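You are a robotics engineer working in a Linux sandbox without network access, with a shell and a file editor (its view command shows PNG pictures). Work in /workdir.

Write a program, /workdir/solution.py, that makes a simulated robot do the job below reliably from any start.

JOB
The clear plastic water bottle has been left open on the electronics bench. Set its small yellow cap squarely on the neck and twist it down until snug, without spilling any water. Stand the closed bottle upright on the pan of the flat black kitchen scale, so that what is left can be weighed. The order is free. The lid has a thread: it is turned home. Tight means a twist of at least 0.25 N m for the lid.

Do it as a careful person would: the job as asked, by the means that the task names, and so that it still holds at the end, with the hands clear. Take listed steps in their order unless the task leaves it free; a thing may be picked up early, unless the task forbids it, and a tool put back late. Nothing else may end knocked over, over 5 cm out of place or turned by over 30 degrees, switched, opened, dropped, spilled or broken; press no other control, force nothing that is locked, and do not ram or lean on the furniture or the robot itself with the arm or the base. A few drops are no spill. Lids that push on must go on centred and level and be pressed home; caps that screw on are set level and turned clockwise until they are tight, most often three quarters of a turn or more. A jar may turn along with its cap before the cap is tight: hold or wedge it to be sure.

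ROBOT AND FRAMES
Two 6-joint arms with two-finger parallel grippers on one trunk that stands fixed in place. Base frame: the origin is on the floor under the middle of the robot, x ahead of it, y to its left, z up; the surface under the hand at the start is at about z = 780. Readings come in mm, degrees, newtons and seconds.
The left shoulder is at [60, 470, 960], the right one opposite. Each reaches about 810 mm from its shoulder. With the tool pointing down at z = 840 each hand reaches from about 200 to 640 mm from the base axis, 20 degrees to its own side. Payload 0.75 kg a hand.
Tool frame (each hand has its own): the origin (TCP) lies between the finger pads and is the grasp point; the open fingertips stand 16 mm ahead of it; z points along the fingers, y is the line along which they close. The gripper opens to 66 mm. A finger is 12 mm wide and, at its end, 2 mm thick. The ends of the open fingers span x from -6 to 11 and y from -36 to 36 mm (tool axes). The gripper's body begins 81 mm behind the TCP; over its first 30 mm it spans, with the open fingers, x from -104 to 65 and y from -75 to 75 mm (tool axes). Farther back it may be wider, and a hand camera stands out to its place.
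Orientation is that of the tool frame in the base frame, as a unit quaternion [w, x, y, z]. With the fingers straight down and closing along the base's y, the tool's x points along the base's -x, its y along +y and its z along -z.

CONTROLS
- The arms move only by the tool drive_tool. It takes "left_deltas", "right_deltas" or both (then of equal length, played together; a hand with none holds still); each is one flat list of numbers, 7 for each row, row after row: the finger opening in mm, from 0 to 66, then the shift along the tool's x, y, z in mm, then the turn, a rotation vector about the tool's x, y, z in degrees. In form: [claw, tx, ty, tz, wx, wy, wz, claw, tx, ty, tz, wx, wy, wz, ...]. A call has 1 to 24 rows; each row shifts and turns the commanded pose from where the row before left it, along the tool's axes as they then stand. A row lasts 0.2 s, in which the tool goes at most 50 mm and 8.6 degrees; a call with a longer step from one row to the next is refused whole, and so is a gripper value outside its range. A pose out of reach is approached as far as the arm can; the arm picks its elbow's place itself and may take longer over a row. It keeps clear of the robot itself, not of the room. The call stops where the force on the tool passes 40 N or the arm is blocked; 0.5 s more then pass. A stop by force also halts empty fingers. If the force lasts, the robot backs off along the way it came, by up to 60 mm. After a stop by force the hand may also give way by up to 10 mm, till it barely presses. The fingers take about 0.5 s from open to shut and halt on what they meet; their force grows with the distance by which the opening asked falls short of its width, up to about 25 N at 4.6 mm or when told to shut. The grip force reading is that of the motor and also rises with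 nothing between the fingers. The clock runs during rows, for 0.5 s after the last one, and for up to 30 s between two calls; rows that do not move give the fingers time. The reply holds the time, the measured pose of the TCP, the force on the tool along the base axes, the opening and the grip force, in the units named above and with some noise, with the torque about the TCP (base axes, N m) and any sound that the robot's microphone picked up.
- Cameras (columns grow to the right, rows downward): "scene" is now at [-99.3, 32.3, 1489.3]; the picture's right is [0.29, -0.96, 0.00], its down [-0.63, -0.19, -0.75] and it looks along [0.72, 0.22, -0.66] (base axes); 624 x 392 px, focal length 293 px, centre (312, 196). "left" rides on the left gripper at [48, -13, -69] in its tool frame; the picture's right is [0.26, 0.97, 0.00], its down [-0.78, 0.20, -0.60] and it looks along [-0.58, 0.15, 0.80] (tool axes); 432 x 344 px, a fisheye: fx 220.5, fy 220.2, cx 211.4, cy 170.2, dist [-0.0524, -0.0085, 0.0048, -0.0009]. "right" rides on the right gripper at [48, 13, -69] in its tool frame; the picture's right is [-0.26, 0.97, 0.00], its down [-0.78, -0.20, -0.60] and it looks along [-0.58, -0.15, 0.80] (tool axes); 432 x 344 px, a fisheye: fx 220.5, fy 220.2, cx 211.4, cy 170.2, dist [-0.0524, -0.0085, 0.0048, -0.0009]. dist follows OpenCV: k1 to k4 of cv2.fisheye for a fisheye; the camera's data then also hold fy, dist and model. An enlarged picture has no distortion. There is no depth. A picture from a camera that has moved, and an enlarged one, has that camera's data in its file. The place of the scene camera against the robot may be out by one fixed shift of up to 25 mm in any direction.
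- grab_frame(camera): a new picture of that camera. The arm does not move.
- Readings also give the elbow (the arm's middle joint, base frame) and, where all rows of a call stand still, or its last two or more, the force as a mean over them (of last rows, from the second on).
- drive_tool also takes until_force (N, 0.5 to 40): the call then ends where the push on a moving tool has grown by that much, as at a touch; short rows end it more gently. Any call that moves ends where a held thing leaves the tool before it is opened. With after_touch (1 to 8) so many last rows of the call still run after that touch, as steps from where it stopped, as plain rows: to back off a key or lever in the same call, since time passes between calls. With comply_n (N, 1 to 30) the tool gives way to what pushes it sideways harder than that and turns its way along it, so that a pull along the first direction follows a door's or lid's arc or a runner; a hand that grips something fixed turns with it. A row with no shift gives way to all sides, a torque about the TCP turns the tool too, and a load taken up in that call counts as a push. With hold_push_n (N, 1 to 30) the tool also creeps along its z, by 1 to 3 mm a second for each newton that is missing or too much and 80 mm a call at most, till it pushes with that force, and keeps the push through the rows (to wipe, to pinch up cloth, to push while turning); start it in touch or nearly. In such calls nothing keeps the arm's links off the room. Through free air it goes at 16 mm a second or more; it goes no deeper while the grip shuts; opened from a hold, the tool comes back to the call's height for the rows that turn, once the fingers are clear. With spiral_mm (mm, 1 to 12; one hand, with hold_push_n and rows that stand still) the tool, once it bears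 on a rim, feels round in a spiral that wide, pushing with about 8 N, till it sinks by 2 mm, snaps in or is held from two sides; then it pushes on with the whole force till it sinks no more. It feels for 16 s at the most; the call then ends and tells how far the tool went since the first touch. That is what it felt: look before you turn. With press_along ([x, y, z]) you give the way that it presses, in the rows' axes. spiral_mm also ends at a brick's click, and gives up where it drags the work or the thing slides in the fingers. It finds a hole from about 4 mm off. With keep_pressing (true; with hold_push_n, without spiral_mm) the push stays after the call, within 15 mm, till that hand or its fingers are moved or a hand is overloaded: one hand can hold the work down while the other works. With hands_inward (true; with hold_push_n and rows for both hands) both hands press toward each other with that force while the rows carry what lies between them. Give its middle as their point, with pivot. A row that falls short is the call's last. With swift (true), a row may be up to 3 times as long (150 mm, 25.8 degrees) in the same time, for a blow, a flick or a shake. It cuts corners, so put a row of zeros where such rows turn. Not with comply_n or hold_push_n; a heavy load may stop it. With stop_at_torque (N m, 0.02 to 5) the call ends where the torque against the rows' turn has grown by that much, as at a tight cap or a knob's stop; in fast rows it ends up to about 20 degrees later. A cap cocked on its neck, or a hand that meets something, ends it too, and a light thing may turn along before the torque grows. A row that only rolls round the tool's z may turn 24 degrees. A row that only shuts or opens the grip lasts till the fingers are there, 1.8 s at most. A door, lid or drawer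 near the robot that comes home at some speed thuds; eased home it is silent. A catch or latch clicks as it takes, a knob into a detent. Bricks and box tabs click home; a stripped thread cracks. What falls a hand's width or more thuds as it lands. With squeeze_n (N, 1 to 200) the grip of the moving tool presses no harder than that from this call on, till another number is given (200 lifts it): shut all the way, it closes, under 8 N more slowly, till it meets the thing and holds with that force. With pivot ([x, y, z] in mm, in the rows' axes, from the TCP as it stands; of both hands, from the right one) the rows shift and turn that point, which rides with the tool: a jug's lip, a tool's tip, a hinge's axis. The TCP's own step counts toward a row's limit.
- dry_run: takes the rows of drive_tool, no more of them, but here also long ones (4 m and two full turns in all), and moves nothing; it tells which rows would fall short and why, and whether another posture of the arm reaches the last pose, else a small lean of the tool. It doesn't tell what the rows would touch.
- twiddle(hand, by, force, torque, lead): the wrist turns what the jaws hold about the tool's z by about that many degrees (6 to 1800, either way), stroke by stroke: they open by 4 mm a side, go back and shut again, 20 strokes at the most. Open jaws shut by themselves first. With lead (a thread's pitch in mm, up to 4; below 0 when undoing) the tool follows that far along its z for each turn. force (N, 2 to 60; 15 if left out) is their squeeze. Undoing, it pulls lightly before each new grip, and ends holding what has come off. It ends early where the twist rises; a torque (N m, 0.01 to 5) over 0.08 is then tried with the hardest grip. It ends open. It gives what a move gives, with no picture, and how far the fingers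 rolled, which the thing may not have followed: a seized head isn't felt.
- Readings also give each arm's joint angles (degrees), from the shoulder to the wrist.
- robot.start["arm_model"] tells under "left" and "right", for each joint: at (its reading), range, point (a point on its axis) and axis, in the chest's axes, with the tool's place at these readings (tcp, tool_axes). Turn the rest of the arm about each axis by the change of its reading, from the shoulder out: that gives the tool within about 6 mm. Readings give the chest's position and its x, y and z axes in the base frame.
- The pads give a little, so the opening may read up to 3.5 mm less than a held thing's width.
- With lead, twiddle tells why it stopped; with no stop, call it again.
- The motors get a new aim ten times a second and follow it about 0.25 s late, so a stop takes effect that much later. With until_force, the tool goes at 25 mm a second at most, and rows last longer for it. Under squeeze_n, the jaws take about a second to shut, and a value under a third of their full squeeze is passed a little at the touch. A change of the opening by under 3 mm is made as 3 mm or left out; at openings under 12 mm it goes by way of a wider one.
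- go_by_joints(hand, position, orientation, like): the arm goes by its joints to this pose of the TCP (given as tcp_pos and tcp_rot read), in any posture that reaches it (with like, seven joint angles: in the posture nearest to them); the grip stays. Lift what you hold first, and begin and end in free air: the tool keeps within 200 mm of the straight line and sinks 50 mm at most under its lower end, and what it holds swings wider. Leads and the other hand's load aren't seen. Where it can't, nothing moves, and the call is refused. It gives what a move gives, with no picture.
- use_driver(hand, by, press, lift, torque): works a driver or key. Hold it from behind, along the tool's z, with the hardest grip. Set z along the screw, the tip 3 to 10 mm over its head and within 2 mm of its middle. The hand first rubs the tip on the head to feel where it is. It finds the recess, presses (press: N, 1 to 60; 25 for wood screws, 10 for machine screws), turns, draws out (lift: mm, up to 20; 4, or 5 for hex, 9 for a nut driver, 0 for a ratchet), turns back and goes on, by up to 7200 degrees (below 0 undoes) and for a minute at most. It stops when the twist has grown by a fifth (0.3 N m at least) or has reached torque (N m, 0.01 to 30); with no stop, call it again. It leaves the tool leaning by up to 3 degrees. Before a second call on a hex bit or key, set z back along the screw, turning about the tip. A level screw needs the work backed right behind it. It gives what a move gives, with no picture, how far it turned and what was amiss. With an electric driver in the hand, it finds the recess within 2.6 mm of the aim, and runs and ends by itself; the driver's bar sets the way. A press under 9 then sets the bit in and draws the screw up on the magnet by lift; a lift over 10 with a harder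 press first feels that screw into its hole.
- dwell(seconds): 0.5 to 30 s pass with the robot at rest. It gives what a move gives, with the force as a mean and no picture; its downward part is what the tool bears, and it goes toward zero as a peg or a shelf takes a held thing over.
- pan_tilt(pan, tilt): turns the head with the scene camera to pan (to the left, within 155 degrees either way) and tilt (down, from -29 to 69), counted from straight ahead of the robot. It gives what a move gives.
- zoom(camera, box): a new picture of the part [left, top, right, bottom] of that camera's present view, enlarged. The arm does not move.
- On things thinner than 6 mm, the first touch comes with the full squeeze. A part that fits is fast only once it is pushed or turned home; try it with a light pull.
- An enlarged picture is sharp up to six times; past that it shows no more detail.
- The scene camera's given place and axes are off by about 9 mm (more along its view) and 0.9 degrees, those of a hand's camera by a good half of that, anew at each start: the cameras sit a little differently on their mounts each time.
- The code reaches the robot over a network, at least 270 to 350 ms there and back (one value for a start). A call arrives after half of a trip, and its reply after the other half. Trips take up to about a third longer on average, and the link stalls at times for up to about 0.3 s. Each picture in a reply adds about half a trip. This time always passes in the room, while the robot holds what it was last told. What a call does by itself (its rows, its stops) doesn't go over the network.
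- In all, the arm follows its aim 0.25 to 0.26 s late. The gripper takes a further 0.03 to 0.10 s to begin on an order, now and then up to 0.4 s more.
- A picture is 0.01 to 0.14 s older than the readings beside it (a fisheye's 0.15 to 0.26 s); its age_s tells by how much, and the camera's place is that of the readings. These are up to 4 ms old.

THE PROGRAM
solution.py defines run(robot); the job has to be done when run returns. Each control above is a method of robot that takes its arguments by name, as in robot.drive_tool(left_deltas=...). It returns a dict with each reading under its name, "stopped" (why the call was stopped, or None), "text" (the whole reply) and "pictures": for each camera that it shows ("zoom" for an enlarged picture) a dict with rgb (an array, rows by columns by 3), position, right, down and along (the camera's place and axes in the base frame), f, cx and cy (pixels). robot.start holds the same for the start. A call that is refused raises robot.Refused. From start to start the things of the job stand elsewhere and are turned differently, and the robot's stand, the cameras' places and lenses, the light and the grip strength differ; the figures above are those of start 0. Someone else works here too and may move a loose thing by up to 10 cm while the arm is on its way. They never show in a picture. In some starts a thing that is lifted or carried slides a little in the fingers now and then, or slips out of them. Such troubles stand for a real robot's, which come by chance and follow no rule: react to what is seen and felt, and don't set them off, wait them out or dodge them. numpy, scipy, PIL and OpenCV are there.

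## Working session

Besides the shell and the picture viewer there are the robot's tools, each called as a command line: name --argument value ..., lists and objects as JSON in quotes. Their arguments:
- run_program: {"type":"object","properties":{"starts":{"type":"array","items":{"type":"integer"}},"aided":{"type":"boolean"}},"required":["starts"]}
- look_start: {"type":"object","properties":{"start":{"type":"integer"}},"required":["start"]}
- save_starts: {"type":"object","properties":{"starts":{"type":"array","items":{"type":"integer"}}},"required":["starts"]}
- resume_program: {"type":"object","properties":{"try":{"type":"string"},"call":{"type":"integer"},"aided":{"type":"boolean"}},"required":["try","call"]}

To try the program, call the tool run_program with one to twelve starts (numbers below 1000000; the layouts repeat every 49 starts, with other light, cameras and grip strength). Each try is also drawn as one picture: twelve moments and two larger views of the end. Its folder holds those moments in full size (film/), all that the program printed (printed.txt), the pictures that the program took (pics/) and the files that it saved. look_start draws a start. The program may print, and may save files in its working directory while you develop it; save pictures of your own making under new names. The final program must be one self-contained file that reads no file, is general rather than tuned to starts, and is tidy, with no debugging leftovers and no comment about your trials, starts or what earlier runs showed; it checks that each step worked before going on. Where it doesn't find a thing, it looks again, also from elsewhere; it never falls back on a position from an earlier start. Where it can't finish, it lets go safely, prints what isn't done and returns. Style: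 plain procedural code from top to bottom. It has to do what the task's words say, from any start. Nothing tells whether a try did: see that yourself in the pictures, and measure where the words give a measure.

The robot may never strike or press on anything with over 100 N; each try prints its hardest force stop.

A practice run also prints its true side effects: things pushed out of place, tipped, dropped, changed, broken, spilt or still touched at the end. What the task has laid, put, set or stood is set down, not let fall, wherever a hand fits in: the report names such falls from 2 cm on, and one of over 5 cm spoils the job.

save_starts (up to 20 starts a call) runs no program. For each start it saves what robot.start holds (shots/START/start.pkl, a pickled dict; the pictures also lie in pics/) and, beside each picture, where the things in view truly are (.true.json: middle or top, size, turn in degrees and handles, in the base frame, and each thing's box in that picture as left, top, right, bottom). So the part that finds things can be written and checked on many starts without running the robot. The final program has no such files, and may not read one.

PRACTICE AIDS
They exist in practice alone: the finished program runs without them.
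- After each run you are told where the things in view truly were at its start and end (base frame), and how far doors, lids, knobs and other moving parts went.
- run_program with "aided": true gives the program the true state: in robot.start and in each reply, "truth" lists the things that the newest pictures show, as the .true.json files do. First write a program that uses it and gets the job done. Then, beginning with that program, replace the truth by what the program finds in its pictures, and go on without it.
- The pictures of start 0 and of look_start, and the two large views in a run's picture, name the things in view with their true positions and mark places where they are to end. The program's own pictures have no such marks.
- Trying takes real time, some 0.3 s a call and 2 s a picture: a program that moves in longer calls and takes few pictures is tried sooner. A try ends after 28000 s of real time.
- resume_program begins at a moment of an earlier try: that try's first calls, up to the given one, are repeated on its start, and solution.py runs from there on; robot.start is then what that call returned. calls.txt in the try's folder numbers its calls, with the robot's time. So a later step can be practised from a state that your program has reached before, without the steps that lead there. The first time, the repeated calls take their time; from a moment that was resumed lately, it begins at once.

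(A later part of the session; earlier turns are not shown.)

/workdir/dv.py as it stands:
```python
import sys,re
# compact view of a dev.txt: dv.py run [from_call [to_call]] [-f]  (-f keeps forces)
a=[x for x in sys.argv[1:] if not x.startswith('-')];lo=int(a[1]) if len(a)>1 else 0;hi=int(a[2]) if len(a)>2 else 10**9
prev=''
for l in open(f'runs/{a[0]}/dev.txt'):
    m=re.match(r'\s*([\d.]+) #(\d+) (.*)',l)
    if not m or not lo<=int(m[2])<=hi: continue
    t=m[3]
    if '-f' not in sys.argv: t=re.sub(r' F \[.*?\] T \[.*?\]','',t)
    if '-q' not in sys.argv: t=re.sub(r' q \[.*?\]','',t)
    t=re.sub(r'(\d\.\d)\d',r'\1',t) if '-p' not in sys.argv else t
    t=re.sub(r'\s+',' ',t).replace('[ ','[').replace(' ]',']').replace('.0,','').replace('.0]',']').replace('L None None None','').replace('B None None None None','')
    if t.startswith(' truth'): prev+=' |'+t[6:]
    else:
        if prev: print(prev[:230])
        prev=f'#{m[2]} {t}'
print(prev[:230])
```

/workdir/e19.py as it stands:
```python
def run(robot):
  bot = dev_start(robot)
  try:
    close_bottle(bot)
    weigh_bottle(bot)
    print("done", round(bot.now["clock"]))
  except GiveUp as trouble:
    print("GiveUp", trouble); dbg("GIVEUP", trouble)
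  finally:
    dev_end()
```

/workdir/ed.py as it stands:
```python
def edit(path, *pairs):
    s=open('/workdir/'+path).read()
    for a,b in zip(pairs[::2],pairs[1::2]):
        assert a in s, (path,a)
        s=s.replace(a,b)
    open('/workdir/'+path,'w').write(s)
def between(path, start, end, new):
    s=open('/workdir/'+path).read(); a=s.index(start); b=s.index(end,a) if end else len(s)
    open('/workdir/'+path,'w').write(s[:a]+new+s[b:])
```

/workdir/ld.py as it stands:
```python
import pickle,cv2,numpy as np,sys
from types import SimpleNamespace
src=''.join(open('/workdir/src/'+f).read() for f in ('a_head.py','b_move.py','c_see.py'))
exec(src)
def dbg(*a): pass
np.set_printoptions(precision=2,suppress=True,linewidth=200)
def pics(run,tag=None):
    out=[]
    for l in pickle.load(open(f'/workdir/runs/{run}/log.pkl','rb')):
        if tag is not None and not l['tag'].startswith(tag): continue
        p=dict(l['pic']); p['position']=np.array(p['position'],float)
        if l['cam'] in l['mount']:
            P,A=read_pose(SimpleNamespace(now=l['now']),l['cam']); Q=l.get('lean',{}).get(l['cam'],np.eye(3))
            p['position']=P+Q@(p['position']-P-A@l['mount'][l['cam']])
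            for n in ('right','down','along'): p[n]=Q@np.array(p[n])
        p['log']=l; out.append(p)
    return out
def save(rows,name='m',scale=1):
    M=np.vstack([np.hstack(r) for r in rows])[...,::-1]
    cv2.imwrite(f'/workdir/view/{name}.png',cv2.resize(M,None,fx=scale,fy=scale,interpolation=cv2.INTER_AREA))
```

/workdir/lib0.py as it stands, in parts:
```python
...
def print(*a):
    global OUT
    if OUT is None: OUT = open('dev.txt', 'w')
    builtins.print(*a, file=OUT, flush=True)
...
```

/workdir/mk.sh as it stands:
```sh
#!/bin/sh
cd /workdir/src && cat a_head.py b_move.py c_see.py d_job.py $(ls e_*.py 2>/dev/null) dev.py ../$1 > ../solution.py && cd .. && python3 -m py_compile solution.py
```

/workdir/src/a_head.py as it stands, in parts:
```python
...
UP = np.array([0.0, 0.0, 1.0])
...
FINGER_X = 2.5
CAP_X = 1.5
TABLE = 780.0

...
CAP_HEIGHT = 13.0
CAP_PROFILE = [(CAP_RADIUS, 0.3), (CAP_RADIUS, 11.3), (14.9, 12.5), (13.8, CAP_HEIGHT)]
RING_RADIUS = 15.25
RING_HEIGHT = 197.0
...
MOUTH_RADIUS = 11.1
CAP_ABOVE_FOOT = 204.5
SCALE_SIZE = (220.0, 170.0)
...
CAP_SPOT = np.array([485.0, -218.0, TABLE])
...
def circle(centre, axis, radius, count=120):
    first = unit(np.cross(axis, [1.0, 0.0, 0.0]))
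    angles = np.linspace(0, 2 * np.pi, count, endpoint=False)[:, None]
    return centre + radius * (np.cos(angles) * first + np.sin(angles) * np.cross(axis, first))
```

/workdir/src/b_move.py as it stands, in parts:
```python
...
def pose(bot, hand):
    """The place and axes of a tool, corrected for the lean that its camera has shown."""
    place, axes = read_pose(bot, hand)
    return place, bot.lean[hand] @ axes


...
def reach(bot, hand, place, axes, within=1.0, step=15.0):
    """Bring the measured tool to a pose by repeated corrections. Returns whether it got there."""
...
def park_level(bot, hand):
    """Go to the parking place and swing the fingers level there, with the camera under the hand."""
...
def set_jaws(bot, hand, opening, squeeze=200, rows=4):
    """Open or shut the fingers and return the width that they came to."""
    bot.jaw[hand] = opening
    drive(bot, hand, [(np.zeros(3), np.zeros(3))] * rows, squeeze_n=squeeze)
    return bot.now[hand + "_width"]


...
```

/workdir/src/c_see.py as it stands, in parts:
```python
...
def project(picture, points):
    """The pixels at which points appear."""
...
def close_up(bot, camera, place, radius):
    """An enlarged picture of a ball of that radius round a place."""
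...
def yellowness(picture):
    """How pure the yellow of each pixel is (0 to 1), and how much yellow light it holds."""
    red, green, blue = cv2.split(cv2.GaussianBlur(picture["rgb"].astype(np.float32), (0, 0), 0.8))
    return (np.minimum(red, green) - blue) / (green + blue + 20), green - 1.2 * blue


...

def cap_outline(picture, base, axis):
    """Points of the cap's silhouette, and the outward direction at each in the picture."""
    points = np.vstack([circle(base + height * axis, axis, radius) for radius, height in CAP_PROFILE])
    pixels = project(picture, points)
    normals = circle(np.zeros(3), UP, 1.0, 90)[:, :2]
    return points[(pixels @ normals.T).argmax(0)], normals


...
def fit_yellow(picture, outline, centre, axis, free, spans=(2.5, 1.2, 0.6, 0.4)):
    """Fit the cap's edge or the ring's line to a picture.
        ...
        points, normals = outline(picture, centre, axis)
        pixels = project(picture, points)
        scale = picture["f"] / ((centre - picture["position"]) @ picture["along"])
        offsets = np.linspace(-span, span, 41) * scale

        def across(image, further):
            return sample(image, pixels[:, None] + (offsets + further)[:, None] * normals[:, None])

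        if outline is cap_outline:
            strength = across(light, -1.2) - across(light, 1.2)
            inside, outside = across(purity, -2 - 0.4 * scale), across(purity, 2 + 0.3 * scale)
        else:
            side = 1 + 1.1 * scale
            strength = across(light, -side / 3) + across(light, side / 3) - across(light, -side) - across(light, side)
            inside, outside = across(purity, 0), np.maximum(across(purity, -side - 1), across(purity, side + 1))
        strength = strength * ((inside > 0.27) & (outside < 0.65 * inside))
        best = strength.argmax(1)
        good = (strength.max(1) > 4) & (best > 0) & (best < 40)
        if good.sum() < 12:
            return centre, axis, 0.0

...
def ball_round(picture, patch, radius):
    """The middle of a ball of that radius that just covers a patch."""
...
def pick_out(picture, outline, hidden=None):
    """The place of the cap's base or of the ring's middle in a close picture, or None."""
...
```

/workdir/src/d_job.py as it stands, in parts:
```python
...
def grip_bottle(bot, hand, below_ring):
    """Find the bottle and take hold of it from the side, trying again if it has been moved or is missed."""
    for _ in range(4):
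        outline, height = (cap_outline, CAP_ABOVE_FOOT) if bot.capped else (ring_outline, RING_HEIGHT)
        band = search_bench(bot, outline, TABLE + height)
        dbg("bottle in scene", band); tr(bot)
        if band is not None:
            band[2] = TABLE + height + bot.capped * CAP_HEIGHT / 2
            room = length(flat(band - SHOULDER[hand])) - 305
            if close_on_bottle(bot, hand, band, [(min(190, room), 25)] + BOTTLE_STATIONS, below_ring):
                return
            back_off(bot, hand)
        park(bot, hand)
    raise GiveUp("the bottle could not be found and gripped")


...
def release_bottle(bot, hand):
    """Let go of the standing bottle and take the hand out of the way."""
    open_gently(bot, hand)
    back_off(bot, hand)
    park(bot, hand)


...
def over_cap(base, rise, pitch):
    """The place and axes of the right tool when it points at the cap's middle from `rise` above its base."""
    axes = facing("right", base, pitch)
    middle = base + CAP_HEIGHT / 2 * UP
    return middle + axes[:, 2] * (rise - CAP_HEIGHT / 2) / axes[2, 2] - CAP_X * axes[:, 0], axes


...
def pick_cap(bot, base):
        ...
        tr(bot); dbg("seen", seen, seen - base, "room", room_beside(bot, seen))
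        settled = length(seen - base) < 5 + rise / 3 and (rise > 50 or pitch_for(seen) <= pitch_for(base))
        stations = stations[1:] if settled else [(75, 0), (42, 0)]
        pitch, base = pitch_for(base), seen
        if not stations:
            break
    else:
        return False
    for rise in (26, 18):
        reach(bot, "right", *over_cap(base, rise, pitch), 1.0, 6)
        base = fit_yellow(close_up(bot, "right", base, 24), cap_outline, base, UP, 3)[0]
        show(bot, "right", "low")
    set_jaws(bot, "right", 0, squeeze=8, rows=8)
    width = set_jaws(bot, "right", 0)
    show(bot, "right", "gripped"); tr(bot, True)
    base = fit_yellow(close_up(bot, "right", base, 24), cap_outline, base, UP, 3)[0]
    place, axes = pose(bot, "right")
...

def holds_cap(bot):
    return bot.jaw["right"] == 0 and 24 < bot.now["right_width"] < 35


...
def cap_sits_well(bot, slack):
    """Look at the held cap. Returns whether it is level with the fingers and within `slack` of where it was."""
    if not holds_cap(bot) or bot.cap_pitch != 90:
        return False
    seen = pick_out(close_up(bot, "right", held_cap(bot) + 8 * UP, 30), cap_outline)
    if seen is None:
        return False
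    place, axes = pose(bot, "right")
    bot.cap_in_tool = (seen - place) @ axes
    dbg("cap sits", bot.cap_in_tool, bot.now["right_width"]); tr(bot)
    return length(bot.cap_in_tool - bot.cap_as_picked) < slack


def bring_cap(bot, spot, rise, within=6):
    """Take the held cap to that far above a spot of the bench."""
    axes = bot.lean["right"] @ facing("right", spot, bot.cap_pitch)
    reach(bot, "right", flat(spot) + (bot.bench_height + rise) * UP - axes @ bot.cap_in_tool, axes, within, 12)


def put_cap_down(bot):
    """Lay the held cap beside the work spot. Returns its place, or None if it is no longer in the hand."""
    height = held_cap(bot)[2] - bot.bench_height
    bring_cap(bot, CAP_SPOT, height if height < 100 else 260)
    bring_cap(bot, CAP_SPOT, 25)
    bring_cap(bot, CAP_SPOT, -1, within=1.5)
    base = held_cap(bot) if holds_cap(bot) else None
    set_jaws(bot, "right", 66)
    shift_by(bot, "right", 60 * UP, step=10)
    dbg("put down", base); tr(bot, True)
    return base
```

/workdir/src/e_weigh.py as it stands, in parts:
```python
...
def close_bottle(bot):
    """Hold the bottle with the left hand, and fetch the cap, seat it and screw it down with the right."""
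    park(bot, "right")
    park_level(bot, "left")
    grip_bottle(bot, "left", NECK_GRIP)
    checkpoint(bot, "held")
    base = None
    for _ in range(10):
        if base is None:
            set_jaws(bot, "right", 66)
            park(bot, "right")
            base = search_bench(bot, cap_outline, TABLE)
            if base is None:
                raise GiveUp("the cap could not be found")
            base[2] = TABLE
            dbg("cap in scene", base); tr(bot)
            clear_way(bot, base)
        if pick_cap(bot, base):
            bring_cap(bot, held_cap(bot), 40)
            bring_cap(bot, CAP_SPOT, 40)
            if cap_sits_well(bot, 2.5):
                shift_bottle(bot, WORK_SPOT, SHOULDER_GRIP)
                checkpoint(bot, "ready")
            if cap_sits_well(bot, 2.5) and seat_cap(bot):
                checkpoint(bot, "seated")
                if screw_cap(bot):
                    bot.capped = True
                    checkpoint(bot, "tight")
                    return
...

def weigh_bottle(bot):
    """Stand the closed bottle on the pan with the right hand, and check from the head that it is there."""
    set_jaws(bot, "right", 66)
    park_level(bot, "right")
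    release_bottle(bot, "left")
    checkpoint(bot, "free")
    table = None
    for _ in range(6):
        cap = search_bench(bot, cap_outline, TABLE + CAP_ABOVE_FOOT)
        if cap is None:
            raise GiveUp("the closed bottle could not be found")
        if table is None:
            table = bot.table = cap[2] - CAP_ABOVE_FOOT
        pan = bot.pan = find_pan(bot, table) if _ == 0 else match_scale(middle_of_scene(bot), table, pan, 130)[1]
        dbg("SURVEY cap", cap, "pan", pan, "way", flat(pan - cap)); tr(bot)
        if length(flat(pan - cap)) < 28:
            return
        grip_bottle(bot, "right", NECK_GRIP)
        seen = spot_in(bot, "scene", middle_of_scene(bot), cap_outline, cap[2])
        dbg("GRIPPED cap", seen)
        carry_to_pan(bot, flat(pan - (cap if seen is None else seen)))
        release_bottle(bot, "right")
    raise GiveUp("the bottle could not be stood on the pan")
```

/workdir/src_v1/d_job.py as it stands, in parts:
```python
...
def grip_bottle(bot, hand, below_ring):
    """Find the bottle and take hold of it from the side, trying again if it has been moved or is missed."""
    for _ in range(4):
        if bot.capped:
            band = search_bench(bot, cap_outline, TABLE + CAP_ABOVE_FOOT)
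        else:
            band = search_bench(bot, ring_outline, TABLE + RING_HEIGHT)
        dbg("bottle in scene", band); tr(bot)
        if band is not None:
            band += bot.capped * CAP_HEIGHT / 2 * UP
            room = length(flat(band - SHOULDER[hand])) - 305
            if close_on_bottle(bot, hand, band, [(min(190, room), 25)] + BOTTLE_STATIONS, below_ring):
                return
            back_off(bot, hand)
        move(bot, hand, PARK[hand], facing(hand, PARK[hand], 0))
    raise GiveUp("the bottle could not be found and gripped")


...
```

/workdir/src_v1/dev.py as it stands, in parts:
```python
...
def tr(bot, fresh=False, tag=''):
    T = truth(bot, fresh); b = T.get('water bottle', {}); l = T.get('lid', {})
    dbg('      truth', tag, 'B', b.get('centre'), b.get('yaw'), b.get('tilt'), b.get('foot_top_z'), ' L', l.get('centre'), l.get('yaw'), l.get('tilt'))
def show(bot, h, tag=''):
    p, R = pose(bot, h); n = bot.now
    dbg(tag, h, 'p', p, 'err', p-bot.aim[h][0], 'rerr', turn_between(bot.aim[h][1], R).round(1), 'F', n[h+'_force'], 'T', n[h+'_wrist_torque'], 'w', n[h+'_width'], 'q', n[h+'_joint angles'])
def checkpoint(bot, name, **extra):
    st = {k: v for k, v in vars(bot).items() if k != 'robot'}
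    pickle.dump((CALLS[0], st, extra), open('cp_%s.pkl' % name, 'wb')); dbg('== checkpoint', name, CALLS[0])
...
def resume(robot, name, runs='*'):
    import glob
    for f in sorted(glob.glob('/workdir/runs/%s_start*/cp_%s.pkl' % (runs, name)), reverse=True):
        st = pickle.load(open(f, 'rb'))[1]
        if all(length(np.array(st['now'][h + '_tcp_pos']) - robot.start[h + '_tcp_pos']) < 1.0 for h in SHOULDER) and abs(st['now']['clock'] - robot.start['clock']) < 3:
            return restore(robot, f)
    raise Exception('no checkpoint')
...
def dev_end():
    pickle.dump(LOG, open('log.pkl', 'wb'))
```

View /workdir/runs/030_start0/film.png

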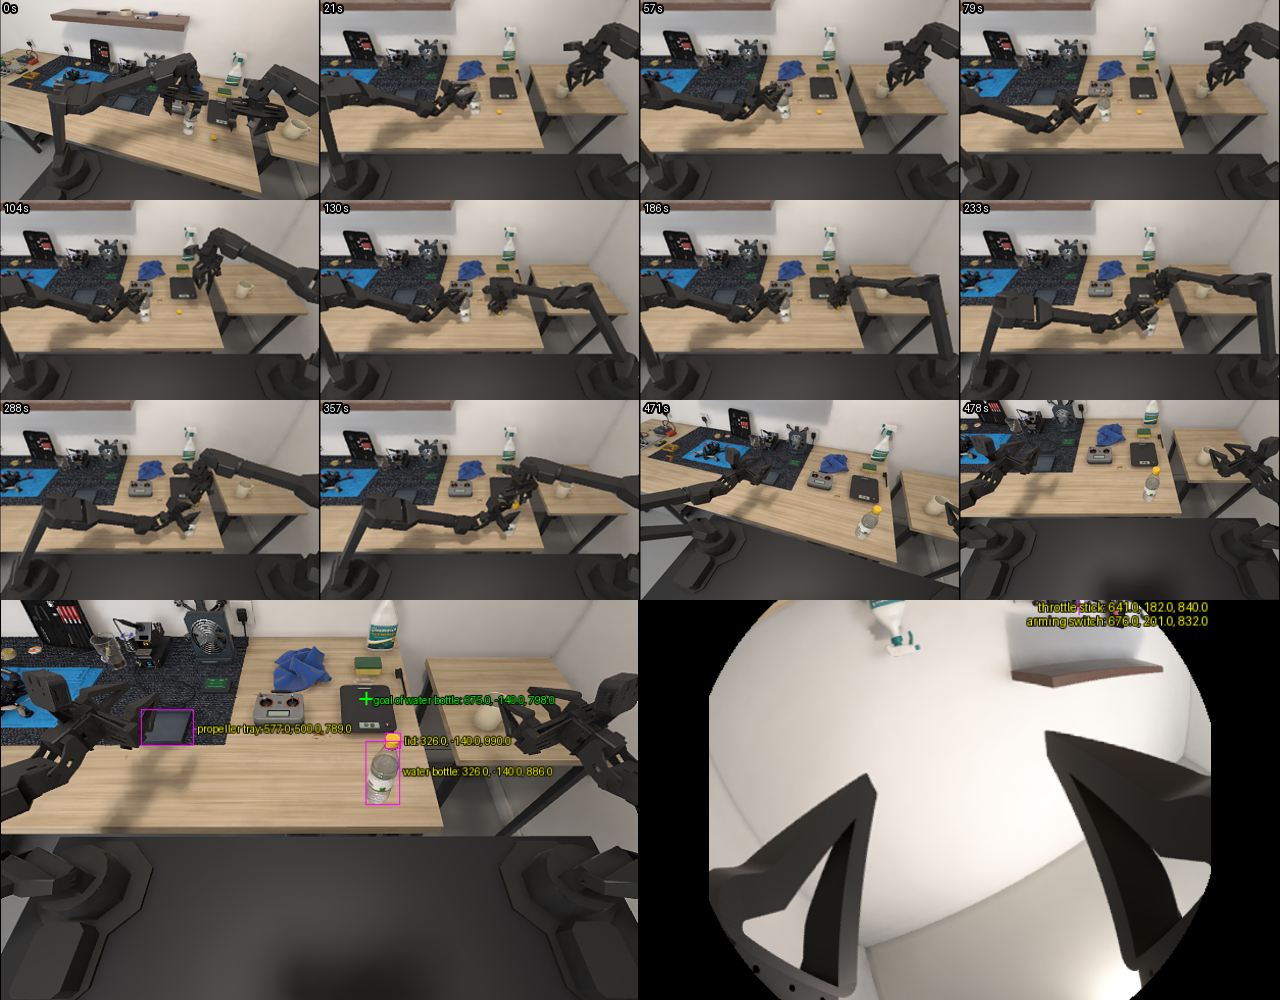

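```bash
cd /workdir && python3 dv.py 030_start0 95 114 -f -q | cut -c1-260; grep -nE "^ *(10[3-9]|11[0-3])\b" runs/030_start0/calls.txt | cut -c1-300; python3 - <<'E'
exec(open('ld.py').read())
ims=[]
for s in (3,0,7):
    P=pics(f'030_start{s}')
    ims.append([P[-1]['rgb'],P[-4]['rgb']])
save(ims,scale=0.8)
E
```

```text
#95 cap in tool [-2.1 -5.0 22.5] bench 775.1
#102 pick_out cap_outline 39851 [480.4 -215.3 826.7] [481.2 -215.2 826.2] 0.8
#102 cap sits [1.7 -0.1 16.6] 30.6 | B [412 96 887] 108.0 0 [780 993] L [481 -215 832] -101.0 1
#103 pick_out cap_outline 31831 [480.4 -215.4 826.5] [481.2 -215.3 826.] 0.8
#103 cap sits [1.7 -0.2 16.9] 30.6 | B [412 96 887] 108.0 0 [780 993] L [481 -215 832] -101.0 1
#108  >> drive_tool ['stopped in row 3 (right hand): the force on the tool passed its limit at 52 N (the readings are from after the stop); the commanded pose is now the measured one']
#113 put down [486.3 -217.1 780.3] | B [412 96 887] 108.0 0 [780 993] L [486 -217 786] -100.0 0
103:103 142.4 s zoom
104:104 144.2 s drive_tool
105:105 145.8 s drive_tool
106:106 147.0 s drive_tool
107:107 148.3 s drive_tool
108:108 149.7 s drive_tool
109:109 150.9 s drive_tool
110:110 152.1 s drive_tool
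111:111 153.4 s drive_tool
112:112 155.2 s drive_tool
113:113 157.5 s drive_tool
```

View /workdir/view/m.png

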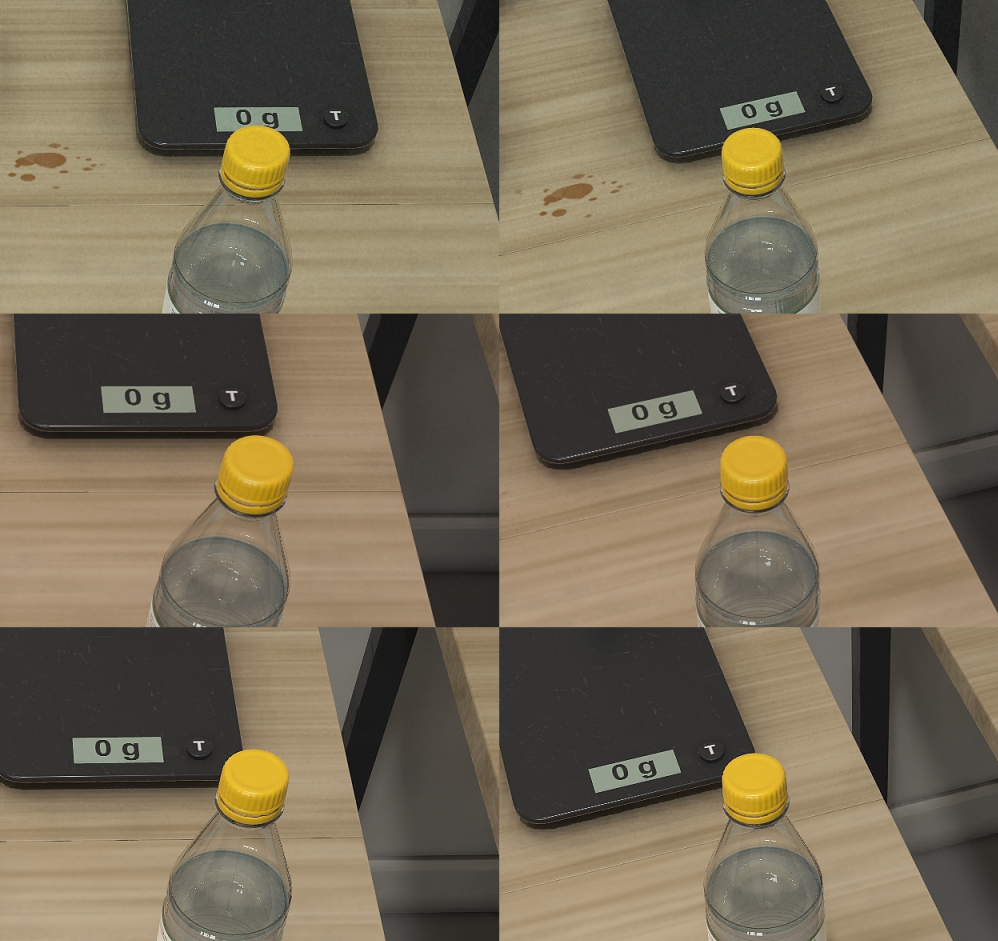

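```bash
cd /workdir && python3 dv.py 030_start0 80 96 | cut -c1-200; python3 - <<'E'
exec(open('ld.py').read())
P=[p for p in pics('030_start0') if 84<=p['log']['call']<=102 and p['log']['cam']=='right' and p['log']['box']]
print([(p['log']['call'],p['log']['box'],p['age_s']) for p in P])
save([[p['rgb'] for p in P[:5]]],scale=0.6)
E
```

```text
#80 pick_out cap_outline 20691 [449.6 -99.1 777.7] [448.9 -99.4 780] 0.8 | B [412 96 887] 108.0 0 [780 994] L [450 -100 786] -90.0 0
#80 seen [448.9 -99.4 780] [2.4 -3.3 -0.6] room 163.1
#83 station 42 right p [450.4 -97.4 822.1] err [0.8 2.7 4.2] rerr [0.5 -0.1 0.2] w 66.0
#84 pick_out cap_outline 36805 [450.7 -99.9 778.7] [450.1 -100.2 780.7] 0.8 | B [412 96 887] 108.0 0 [780 994] L [450 -100 786] -90.0 0
#84 seen [450.1 -100.2 780.7] [1.2 -0.8 0.6] room 164.8
#87 low right p [451.4 -99.4 806.6] err [1.5 2.7 6.8] rerr [0.3 -0.2 0.2] w 66.0
#91 low right p [450.6 -99.8 798.] err [-1.2 2.9 6.2] rerr [0.3 0.2 1.] w 66.0
#93 gripped right p [446.7 -95.2 797.7] err [-5.1 7.5 5.9] rerr [0.8 0.2 0.7] w 30.6 | B [412 96 887] 108.0 0 [780 994] L [445 -95 787] -88.0 0
#95 cap in tool [-2.1 -5.0 22.5] bench 775.1
[(84, [151, 56, 269, 174], 0.191), (87, [158, 75, 265, 182], 0.164), (91, [152, 82, 267, 197], 0.162), (95, [136, 86, 250, 200], 0.173), (102, [130, 80, 274, 224], 0.173)]
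```

View /workdir/view/m.png

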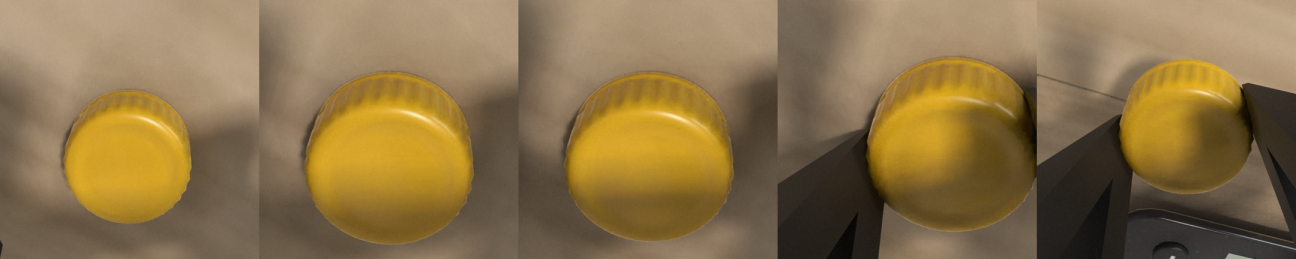

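```bash
cd /workdir && python3 - <<'E'
exec(open('ed.py').read())
edit('src/a_head.py','CAP_ABOVE_FOOT = 204.5','CAP_ABOVE_FOOT = 204.0','''CAP_X = 1.5
''','''CAP_IN_TOOL = np.array([1.8, 0.0, 17.0])
''')
edit('src/c_see.py','''def cap_outline(picture, base, axis):
    """Points of the cap's silhouette, and the outward direction at each in the picture."""
    points = np.vstack([circle(base + height * axis, axis, radius) for radius, height in CAP_PROFILE])
    pixels = project(picture, points)
    normals = circle(np.zeros(3), UP, 1.0, 90)[:, :2]
    return points[(pixels @ normals.T).argmax(0)], normals
''','''def cap_outline(picture, base, axis, profile=CAP_PROFILE):
    """Points of the cap's silhouette, and the outward direction at each in the picture."""
    points = np.vstack([circle(base + height * axis, axis, radius) for radius, height in profile])
    pixels = project(picture, points)
    normals = circle(np.zeros(3), UP, 1.0, 90)[:, :2]
    return points[(pixels @ normals.T).argmax(0)], normals


def closed_outline(picture, base, axis):
    """The silhouette that the cap and the ring under it make together on the closed bottle."""
    return cap_outline(picture, base, axis, [(RING_RADIUS, RING_HEIGHT - CAP_ABOVE_FOOT - 1)] + CAP_PROFILE)
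''','''        if outline is cap_outline:
            strength''','''        if outline is not ring_outline:
            strength''','''        if outline is cap_outline:
            guess = ball_round(picture, patch, 16.6) - UP * CAP_HEIGHT / 2
        else:
            guess = ball_round(picture, patch, 16.0)
''','''        radius, rise = {cap_outline: (16.6, 6.5), closed_outline: (18.0, 2.5), ring_outline: (16.0, 0)}[outline]
        guess = ball_round(picture, patch, radius) - rise * UP
''')
edit('src/d_job.py','(cap_outline, CAP_ABOVE_FOOT) if bot.capped','(closed_outline, CAP_ABOVE_FOOT) if bot.capped',
'CAP_X * axes[:, 0], axes','CAP_IN_TOOL[0] * axes[:, 0], axes')
between('src/d_job.py','    for rise in (26, 18):','def holds_cap','''    set_jaws(bot, "right", 50, rows=1)
    for rise in (26, 18):
        reach(bot, "right", *over_cap(base, rise, pitch), 1.0, 6)
        base = fit_yellow(close_up(bot, "right", base, 24), cap_outline, base, UP, 3)[0]
        show(bot, "right", "low")
    place, axes = pose(bot, "right")
    bot.cap_in_tool, bot.cap_pitch, bot.bench_height = (base - place) @ axes, pitch, base[2]
    dbg("cap in tool", bot.cap_in_tool, "bench", base[2])
    set_jaws(bot, "right", 0, squeeze=8, rows=8)
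    set_jaws(bot, "right", 0)
    show(bot, "right", "gripped"); tr(bot, True)
    return holds_cap(bot)


''')
edit('src/d_job.py','''Returns whether it is level with the fingers and within `slack` of where it was."""''','''Returns whether it is gripped from above and within `slack` of its proper place."""''',
'bot.cap_in_tool - bot.cap_as_picked','bot.cap_in_tool - CAP_IN_TOOL','bring_cap(bot, CAP_SPOT, -1, within=1.5)','bring_cap(bot, CAP_SPOT, 2, within=2)')
edit('src/e_weigh.py','cap_sits_well(bot, 2.5)','cap_sits_well(bot, 3.5)','cap_outline, TABLE + CAP_ABOVE_FOOT','closed_outline, TABLE + CAP_ABOVE_FOOT','cap_outline, cap[2]','closed_outline, cap[2]')
E
python3 - <<'E'
exec(open('/workdir/ld.py').read())
def dbg(*a): print('   ',*a)
for s in (3,0,7):
    P=pics(f'030_start{s}')
    print(s,[t['centre'] for t in P[-1]['log']['truth'] if t['name']=='lid'])
    for p in P[-14:]:
        if p['log']['box'] and p['log']['box'][2]-p['log']['box'][0]<130: pick_out(p,closed_outline)
E
```

```text
3 [[340.0, -131.0, 990.0]]
    pick_out closed_outline 5721 [ 345.52 -131.97  999.61] [ 363.99 -137.32  980.18] 0.9444444444444444
    pick_out closed_outline 7364 [ 348.13 -134.19  998.19] [ 363.93 -139.72  982.27] 0.9111111111111111
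    pick_out closed_outline 5505 [ 345.13 -130.46  999.13] [ 365.69 -134.71  978.34] 0.9444444444444444
    pick_out closed_outline 6315 [ 349.94 -132.39  996.08] [ 365.1  -136.59  981.61] 0.9888888888888889
0 [[326.0, -140.0, 990.0]]
    pick_out closed_outline 6913 [ 325.73 -154.56  982.42] [ 336.47 -158.46  970.64] 0.9777777777777777
    pick_out closed_outline 2283 [ 237.9   -61.18 1235.86] [ 197.21  -56.08 1257.42] 0.0
    pick_out closed_outline 728 [ 652.93 -173.68 1038.18] [ 195.75  -64.54 1315.83] 0.0
    pick_out closed_outline 457 [ 393.47 -101.94 1175.5 ] [ 230.67  -70.54 1265.62] 0.0
    pick_out closed_outline 364 [1260.58 -257.61  685.69] [1260.58 -257.61  685.69] 0.0
    pick_out closed_outline 8910 [ 328.03 -155.83  982.37] [ 337.97 -160.16  971.91] 0.9555555555555556
    pick_out closed_outline 6642 [ 323.32 -152.45  983.26] [ 335.79 -156.05  969.77] 0.9555555555555556
    pick_out closed_outline 7534 [ 319.94 -151.85  988.37] [ 336.65 -158.09  970.88] 0.9777777777777777
7 [[349.0, -124.0, 990.0]]
    pick_out closed_outline 6314 [ 349.34 -133.57  988.86] [ 361.74 -137.26  976.06] 0.9444444444444444
    pick_out closed_outline 7723 [ 351.2  -132.08  989.04] [ 361.74 -135.81  978.69] 0.9333333333333333
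    pick_out closed_outline 6079 [ 347.22 -133.96  987.18] [ 360.8  -137.08  973.55] 0.9666666666666667
    pick_out closed_outline 6806 [ 350.05 -132.11  986.3 ] [ 361.63 -135.54  975.23] 0.9666666666666667
```

```bash
cd /workdir && python3 - <<'E'
exec(open('ed.py').read())
edit('src/e_weigh.py','''    set_jaws(bot, "right", 66)
    park_level(bot, "right")
    release_bottle(bot, "left")
    checkpoint(bot, "free")
    table = None''','''    table = None''')
edit('e19.py','''    weigh_bottle(bot)''','''    set_jaws(bot, "right", 66)
    park_level(bot, "right")
    release_bottle(bot, "left")
    checkpoint(bot, "free")
    weigh_bottle(bot)''')
E
cat > e20.py <<'E'
def run(robot):
  bot, ex = resume(robot, 'free')
  try:
    weigh_bottle(bot)
    print("done", round(bot.now["clock"]))
  except GiveUp as trouble:
    print("GiveUp", trouble); dbg("GIVEUP", trouble)
  finally:
    dev_end()
E
./mk.sh e20.py
```

```text
(no output)
```

resume_program --try "030_start3" --call 248 --aided true

```text
start 3: the program ran to its end; ended at 495 s after 102 calls; force stops 0; side effects: none; picture: runs/031_start3/film.png
truly, at the start (base frame, mm): water bottle middle [414.0, 30.0, 886.0], turned 16.0 degrees; kitchen scale pan top [675.0, -190.0, 798.0], turned -90.0 degrees; lid middle [450.0, -150.0, 786.0], turned -90.0 degrees
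truly, at the end (base frame, mm): water bottle middle [664.0, -189.0, 904.0], turned 9.0 degrees; kitchen scale pan top [675.0, -190.0, 798.0], turned -90.0 degrees; lid middle [664.0, -189.0, 1008.0], turned 24.0 degrees; kitchen scale tare button middle [571.0, -245.0, 799.0], slid to -0.0 (shut 0.0, open 2.0); propeller tray middle [577.0, 450.0, 789.0], turned -90.0 degrees; throttle stick middle [641.0, 132.0, 840.0], turned to -0.0 degrees (shut 0.0, open 48.0)
truly, parts that move: kitchen scale tare button slides from 0 (shut) to 2 (open) mm: -0 at the start, -0 to -0 on the way, -0 at the end; throttle stick turns from 0 (shut) to 48 (open) degrees: -0 at the start, -0 to -0 on the way, -0 at the end; pitch stick turns from 0 (shut) to 24 (open) degrees: -0 at the start, -0 to -0 on the way, -0 at the end; radio power key slides from 0 (shut) to 2 (open) mm: -0 at the start, -0 to -0 on the way, -0 at the end; arming switch turns from 0 (shut) to 40 (open) degrees: -0 at the start, -0 to -0 on the way, -0 at the end; flux remover spray trigger turns from 0 (shut) to 20 (open) degrees: -0 at the start, -0 to -0 on the way, -0 at the end
GiveUp the closed bottle could not be found
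```

```bash
cd /workdir; python3 dv.py 031_start3 | grep -v "pick_out\|band" | cut -c1-220 | head -60; python3 - <<'E'
exec(open('ld.py').read())
P=[p for p in pics('031_start3') if p['log']['cam']=='scene']
print([(p['log']['call'],p['log']['box']) for p in P])
save([[P[2]['rgb'],P[3]['rgb']],[P[5]['rgb'],P[6]['rgb']],[P[7]['rgb'],P[8]['rgb']]],scale=0.9)
E
```

```text
#252 scale 0.7 [704.3 -200.6 784.6]
#252 SURVEY cap [364.4 -137.4 979.6] pan [704.3 -200.6 784.6] way [339.8 -63.2 0.] | B [340 -131 886] 5.0 0 [780 993] L [340 -131 990] 20.0 0
#254 bottle in scene [363.9 -137.3 980.2] | B [340 -131 886] 5.0 0 [780 993] L [340 -131 990] 20.0 0
#255 station 145 right p [264.8 -244.9 1008.1] err [0.2 -0.0 -0.6] rerr [-0.1 0.1 -0.3] w 66.0
#256 seen [341.3 -131.7 1000] [-22.6 5.5 9.5]
#257 station 110 right p [267.5 -220.1 996.1] err [-3.2 -3.8 -6] rerr [-0.8 0.5 -0.2] w 66.0
#258 seen [338.9 -132.7 999.8] [-2.3 -0.9 -0.2]
#259 station 70 right p [294.3 -186.6 986.6] err [-3.2 -3.8 -5.7] rerr [-0.8 0.5 -0.3] w 66.0
#260 seen [338.0 -132.7 996.2] [-0.9 0. -3.5]
#261 station 35 right p [315.6 -159.3 978.9] err [-3.4 -3.3 -4.6] rerr [-0.7 0.3 0.1] w 66.0
#262 seen [336.5 -133.2 994.3] [-1.4 -0.5 -1.9]
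#268 at bottle right p [336.4 -132.7 980.3] err [-0.0 1.5 -0.9] rerr [-0.1 0. 0.3] w 66.0
#270 gripped right p [337.1 -134.1 979.7] err [0.6 0.1 -1.5] rerr [-0.1 0.3 0.] w 26.7 | B [340 -131 887] 6.0 0 [780 993] L [340 -131 990] 20.0 0
#273 GRIPPED cap [360.9 -136.4 982.9]
#275 carry right p [336.7 -134.5 979.9] err [0.2 -0.2 -13.3] rerr [-1.5 1. 0.] w 26.5 | B [339 -132 887] 6.0 0 [780 993] L [339 -132 990] 20.0 0
#277 carry right p [336.5 -135.1 982.3] err [-0.3 -1.2 -22.9] rerr [-2.7 1.9 0.2] w 25.5 | B [335 -130 888] 4.0 4 [779 997] L [340 -134 991] 19.0 4
#279 carry right p [336.4 -135.5 991.4] err [-1.0 -2.6 -25.8] rerr [-3. 2.3 0.1] w 25.5 | B [336 -129 897] 4.0 4 [788 1007] L [340 -135 1001] 19.0 4
#281 carry right p [337.8 -133.7 1000.1] err [-0.3 -2.2 -26.4] rerr [-3.2 2.4 0.] w 25.5 | B [337 -127 906] 4.0 4 [796 1015] L [341 -133 1009] 19.0 4
#283 carry right p [362.7 -140. 1016.] err [-2.9 -3.2 -11.1] rerr [-1.6 1.4 0.2] w 27.2 | B [361 -142 917] 2.0 4 [808 1026] L [366 -139 1021] 16.0 4
#285 carry right p [388.7 -144.1 1004.8] err [-4.5 -2.4 -10.3] rerr [-1.3 1.1 0.3] w 27.2 | B [387 -147 906] -1.0 4 [797 1016] L [393 -143 1010] 14.0 4
#287 carry right p [416.4 -147.7 999.8] err [-4.3 -1.0 -11.2] rerr [-1.4 1.3 0.4] w 27.2 | B [413 -151 901] -4.0 5 [792 1011] L [420 -146 1005] 11.0 5
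#289 carry right p [445.2 -154.6 999.8] err [-2.9 -2.1 -12.1] rerr [-1.3 1.5 0.2] w 27.3 | B [442 -158 901] -7.0 5 [792 1011] L [449 -153 1005] 8.0 5
#291 carry right p [467.8 -157.5 1001.1] err [-4.3 -0.8 -11.7] rerr [-1.3 1.3 0.4] w 27.3 | B [465 -160 903] -9.0 4 [793 1012] L [472 -156 1006] 6.0 4
#293 carry right p [471.9 -158.9 996.8] err [-1.6 -0.9 -28] rerr [-2.3 2.8 0.3] w 27.2 | B [467 -163 899] -10.0 6 [788 1009] L [476 -157 1002] 5.0 6
#295 carry right p [472. -158.9 1003.2] err [1.2 -1.0 -33.6] rerr [-2.7 3.3 -0.3] w 27.3 | B [468 -162 905] -10.0 5 [795 1015] L [476 -157 1008] 4.0 5
#297 carry right p [470. -158.5 1017.3] err [2.0 -0.7 -31.5] rerr [-2.5 3.1 -0.3] w 27.3 | B [467 -160 919] -10.0 4 [809 1028] L [474 -157 1022] 4.0 4
#299 carry right p [468.9 -158.9 1023.5] err [1.8 -0.8 -33.7] rerr [-2.6 3.2 -0.3] w 27.3 | B [466 -161 925] -10.0 4 [816 1035] L [473 -157 1028] 4.0 4
#301 carry right p [491.7 -163.8 1045.8] err [-2.9 -0.6 -13.6] rerr [-1.3 1.6 0.2] w 27.2 | B [492 -163 948] -11.0 2 [840 1056] L [495 -162 1051] 3.0 2
#303 carry right p [518.4 -167.4 1033.7] err [-3.7 0.7 -13.7] rerr [-0.9 1.6 0.4] w 27.2 | B [517 -167 935] -13.0 3 [827 1044] L [522 -166 1039] 1.0 3
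#305 carry right p [545.8 -173.3 1024.1] err [-3.8 0.1 -15.3] rerr [-1.2 1.6 0.3] w 27.2 | B [543 -173 926] -15.0 4 [817 1035] L [550 -172 1029] -1.0 4
#307 carry right p [573.5 -178.3 1025.] err [-3.6 0.2 -16] rerr [-1. 1.9 0.3] w 27.2 | B [570 -177 927] -17.0 4 [818 1036] L [578 -177 1030] -2.0 4
#309 carry right p [601.7 -183.3 1024.8] err [-3. 0.3 -16.9] rerr [-1.1 2.1 0.2] w 27.2 | B [599 -181 927] -19.0 4 [818 1036] L [606 -182 1030] -4.0 4
#311 carry right p [629.2 -188.1 1024.8] err [-3.0 0.8 -17.8] rerr [-1.4 1.8 0.4] w 27.2 | B [627 -185 927] -20.0 4 [818 1035] L [633 -187 1030] -6.0 4
#313 carry right p [657. -192.9 1024.8] err [-2.6 1.5 -18.7] rerr [-1.3 2.1 0.] w 27.2 | B [654 -189 927] -22.0 4 [819 1036] L [661 -192 1030] -8.0 4
#315 carry right p [680.9 -199.8 1023.3] err [-2.2 0.0 -21.1] rerr [-1.3 2.1 0.3] w 27.2 | B [679 -195 926] -23.0 4 [817 1034] L [685 -199 1029] -8.0 4
#316 == checkpoint hover 316
#318 HOVER cap None
#318 scale 0.7 [667.3 -204.6 784.6] | B [679 -195 926] -23.0 4 [817 1035] L [685 -199 1029] -8.0 4
#319 lower right p [682. -199.9 1019.9] err [-1.1 -0.0 -20.5] rerr [-1.4 2.1 0.2] w 27.2
#320 lower right p [682.2 -199.9 1020.4] err [-0.9 -0.0 -16] rerr [-1.1 1.7 0.2] w 27.3
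#321 lower right p [682.7 -199.6 1015.6] err [-0.4 0.2 -16.8] rerr [-1.1 1.8 0.2] w 27.3
#322 lower right p [683. -199.6 1013.] err [-0.1 0.2 -15.4] rerr [-1. 1.5 0.1] w 27.2
#323 lower right p [683.3 -199.6 1008.9] err [0.1 0.2 -15.5] rerr [-1. 1.5 0.1] w 27.2
#324 lower right p [683.2 -199.5 1007.1] err [0.0 0.3 -13.3] rerr [-0.9 1.5 0.2] w 27.2
#325 lower right p [682.8 -199.7 1003.4] err [-0.3 0.1 -13] rerr [-0.8 1.5 0.1] w 27.2
#326 lower right p [682.6 -199.7 1003.4] err [-0.5 0.1 -9] rerr [-0.8 1.2 0.1] w 27.2
#327 lower right p [682.6 -199.6 1003.3] err [-0.5 0.2 -5.1] rerr [-0.6 0.6 0.2] w 27.2
#328 lower right p [682.5 -199.6 1003.2] err [-0.6 0.2 -1.2] rerr [-0.4 0.3 0.1] w 27.2
#329 lower right p [682.5 -199.5 1003.1] err [-0.6 0.3 2.6] rerr [-0.2 -0.2 0.2] w 27.2 | B [681 -193 906] -23.0 4 [797 1015] L [686 -198 1009] -8.0 4
#350 GIVEUP the closed bottle could not be found
[(250, [156, 98, 468, 294]), (251, [313, 162, 417, 228]), (252, [156, 98, 468, 294]), (253, [156, 98, 468, 294]), (254, [314, 162, 418, 228]), (272, [156, 98, 468, 294]), (273, [314, 162, 418, 227]), (317, [156, 98, 468, 294]), (318, [322, 74, 426, 139]), (337, [156, 98, 468, 294]), (338, [318, 85, 422, 150]), (340, None), (341, [156, 98, 468, 294]), (342, [412, 84, 516, 150]), (343, [387, 104, 491, 170]), (345, None), (346, [156, 98, 468, 294]), (347, [230, 67, 334, 132]), (349, None), (350, [156, 98, 468, 294])]
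```

View /workdir/view/m.png

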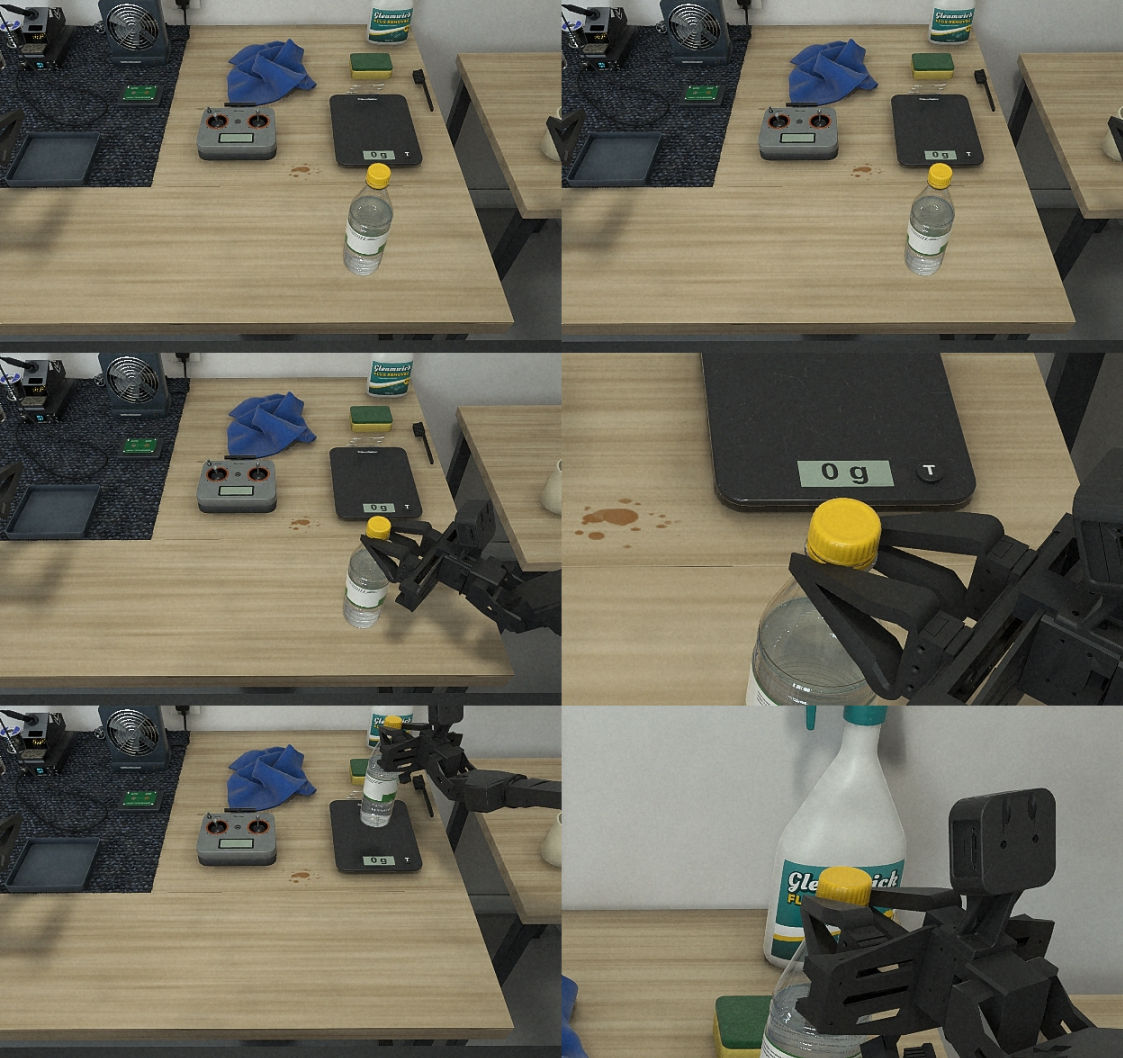

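```bash
cd /workdir && python3 dv.py 031_start3 329 | cut -c1-200; python3 - <<'E'
exec(open('ld.py').read())
P=[p for p in pics('031_start3') if p['log']['cam']=='scene' and p['log']['call'] in (337,338,342,347)]
M=[(yellowness(p)[0]>0.26).astype(np.uint8)[...,None].repeat(3,2)*255 for p in P]
save([[P[0]['rgb'],P[1]['rgb']],[M[0],M[1]]],scale=0.9)
E
```

```text
#329 lower right p [682.5 -199.5 1003.1] err [-0.6 0.3 2.6] rerr [-0.2 -0.2 0.2] w 27.2 | B [681 -193 906] -23.0 4 [797 1015] L [686 -198 1009] -8.0 4
#338 pick_out closed_outline 3284 [397.8 -120.3 1184.4] [451.4 -132.1 1153.6] 0.2
#338 pick_out closed_outline 1259 [576.8 -125.3 1010.2] [683.0 -145.7 936.6] 0.3
#338 pick_out closed_outline 584 [668.8 -203.7 1046.6] [617.6 -189.2 1076.9] 0.0
#338 pick_out closed_outline 285 [2067.9 -619.4 230.9] [2007.6 -599.7 268.2] 0.3
#342 pick_out closed_outline 4805 [297.5 -80.9 1239] [926074.6 -281473.1 -549814.1] 0.0
#342 pick_out closed_outline 2044 [490.6 -100.3 1067.6] [548.7 -113.4 1029.9] 0.2
#342 pick_out closed_outline 796 [667.9 -195.4 1046.6] [678.0 -197.9 1038.3] 0.0
#342 pick_out closed_outline 377 [1283.1 -318.8 710.9] [1283.1 -318.8 710.9] 0.0
#343 pick_out closed_outline 4825 [297.1 -80.8 1239.6] [1084.4 -317.4 775.5] 0.2
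#343 pick_out closed_outline 2059 [490.3 -100.2 1067.6] [545.2 -112.7 1032.7] 0.2
#343 pick_out closed_outline 787 [667.5 -195.2 1046.4] [638.6 -186.1 1064.3] 0.0
#343 pick_out closed_outline 367 [1283.1 -318.8 710.2] [1283.1 -318.8 710.2] 0.0
#347 pick_out closed_outline 3584 [296.1 -119.3 1237.9] [304.8 -121.9 1235] 0.2
#347 pick_out closed_outline 920 [672.7 -145.1 938.2] [848.3 -169.8 815] 0.1
#347 pick_out closed_outline 587 [661.3 -210.5 1046.3] [365.2 -138.4 1216.4] 0.0
#347 pick_out closed_outline 297 [1288.9 -300.7 699.9] [1288.9 -300.7 699.9] 0.0
#350 GIVEUP the closed bottle could not be found
```

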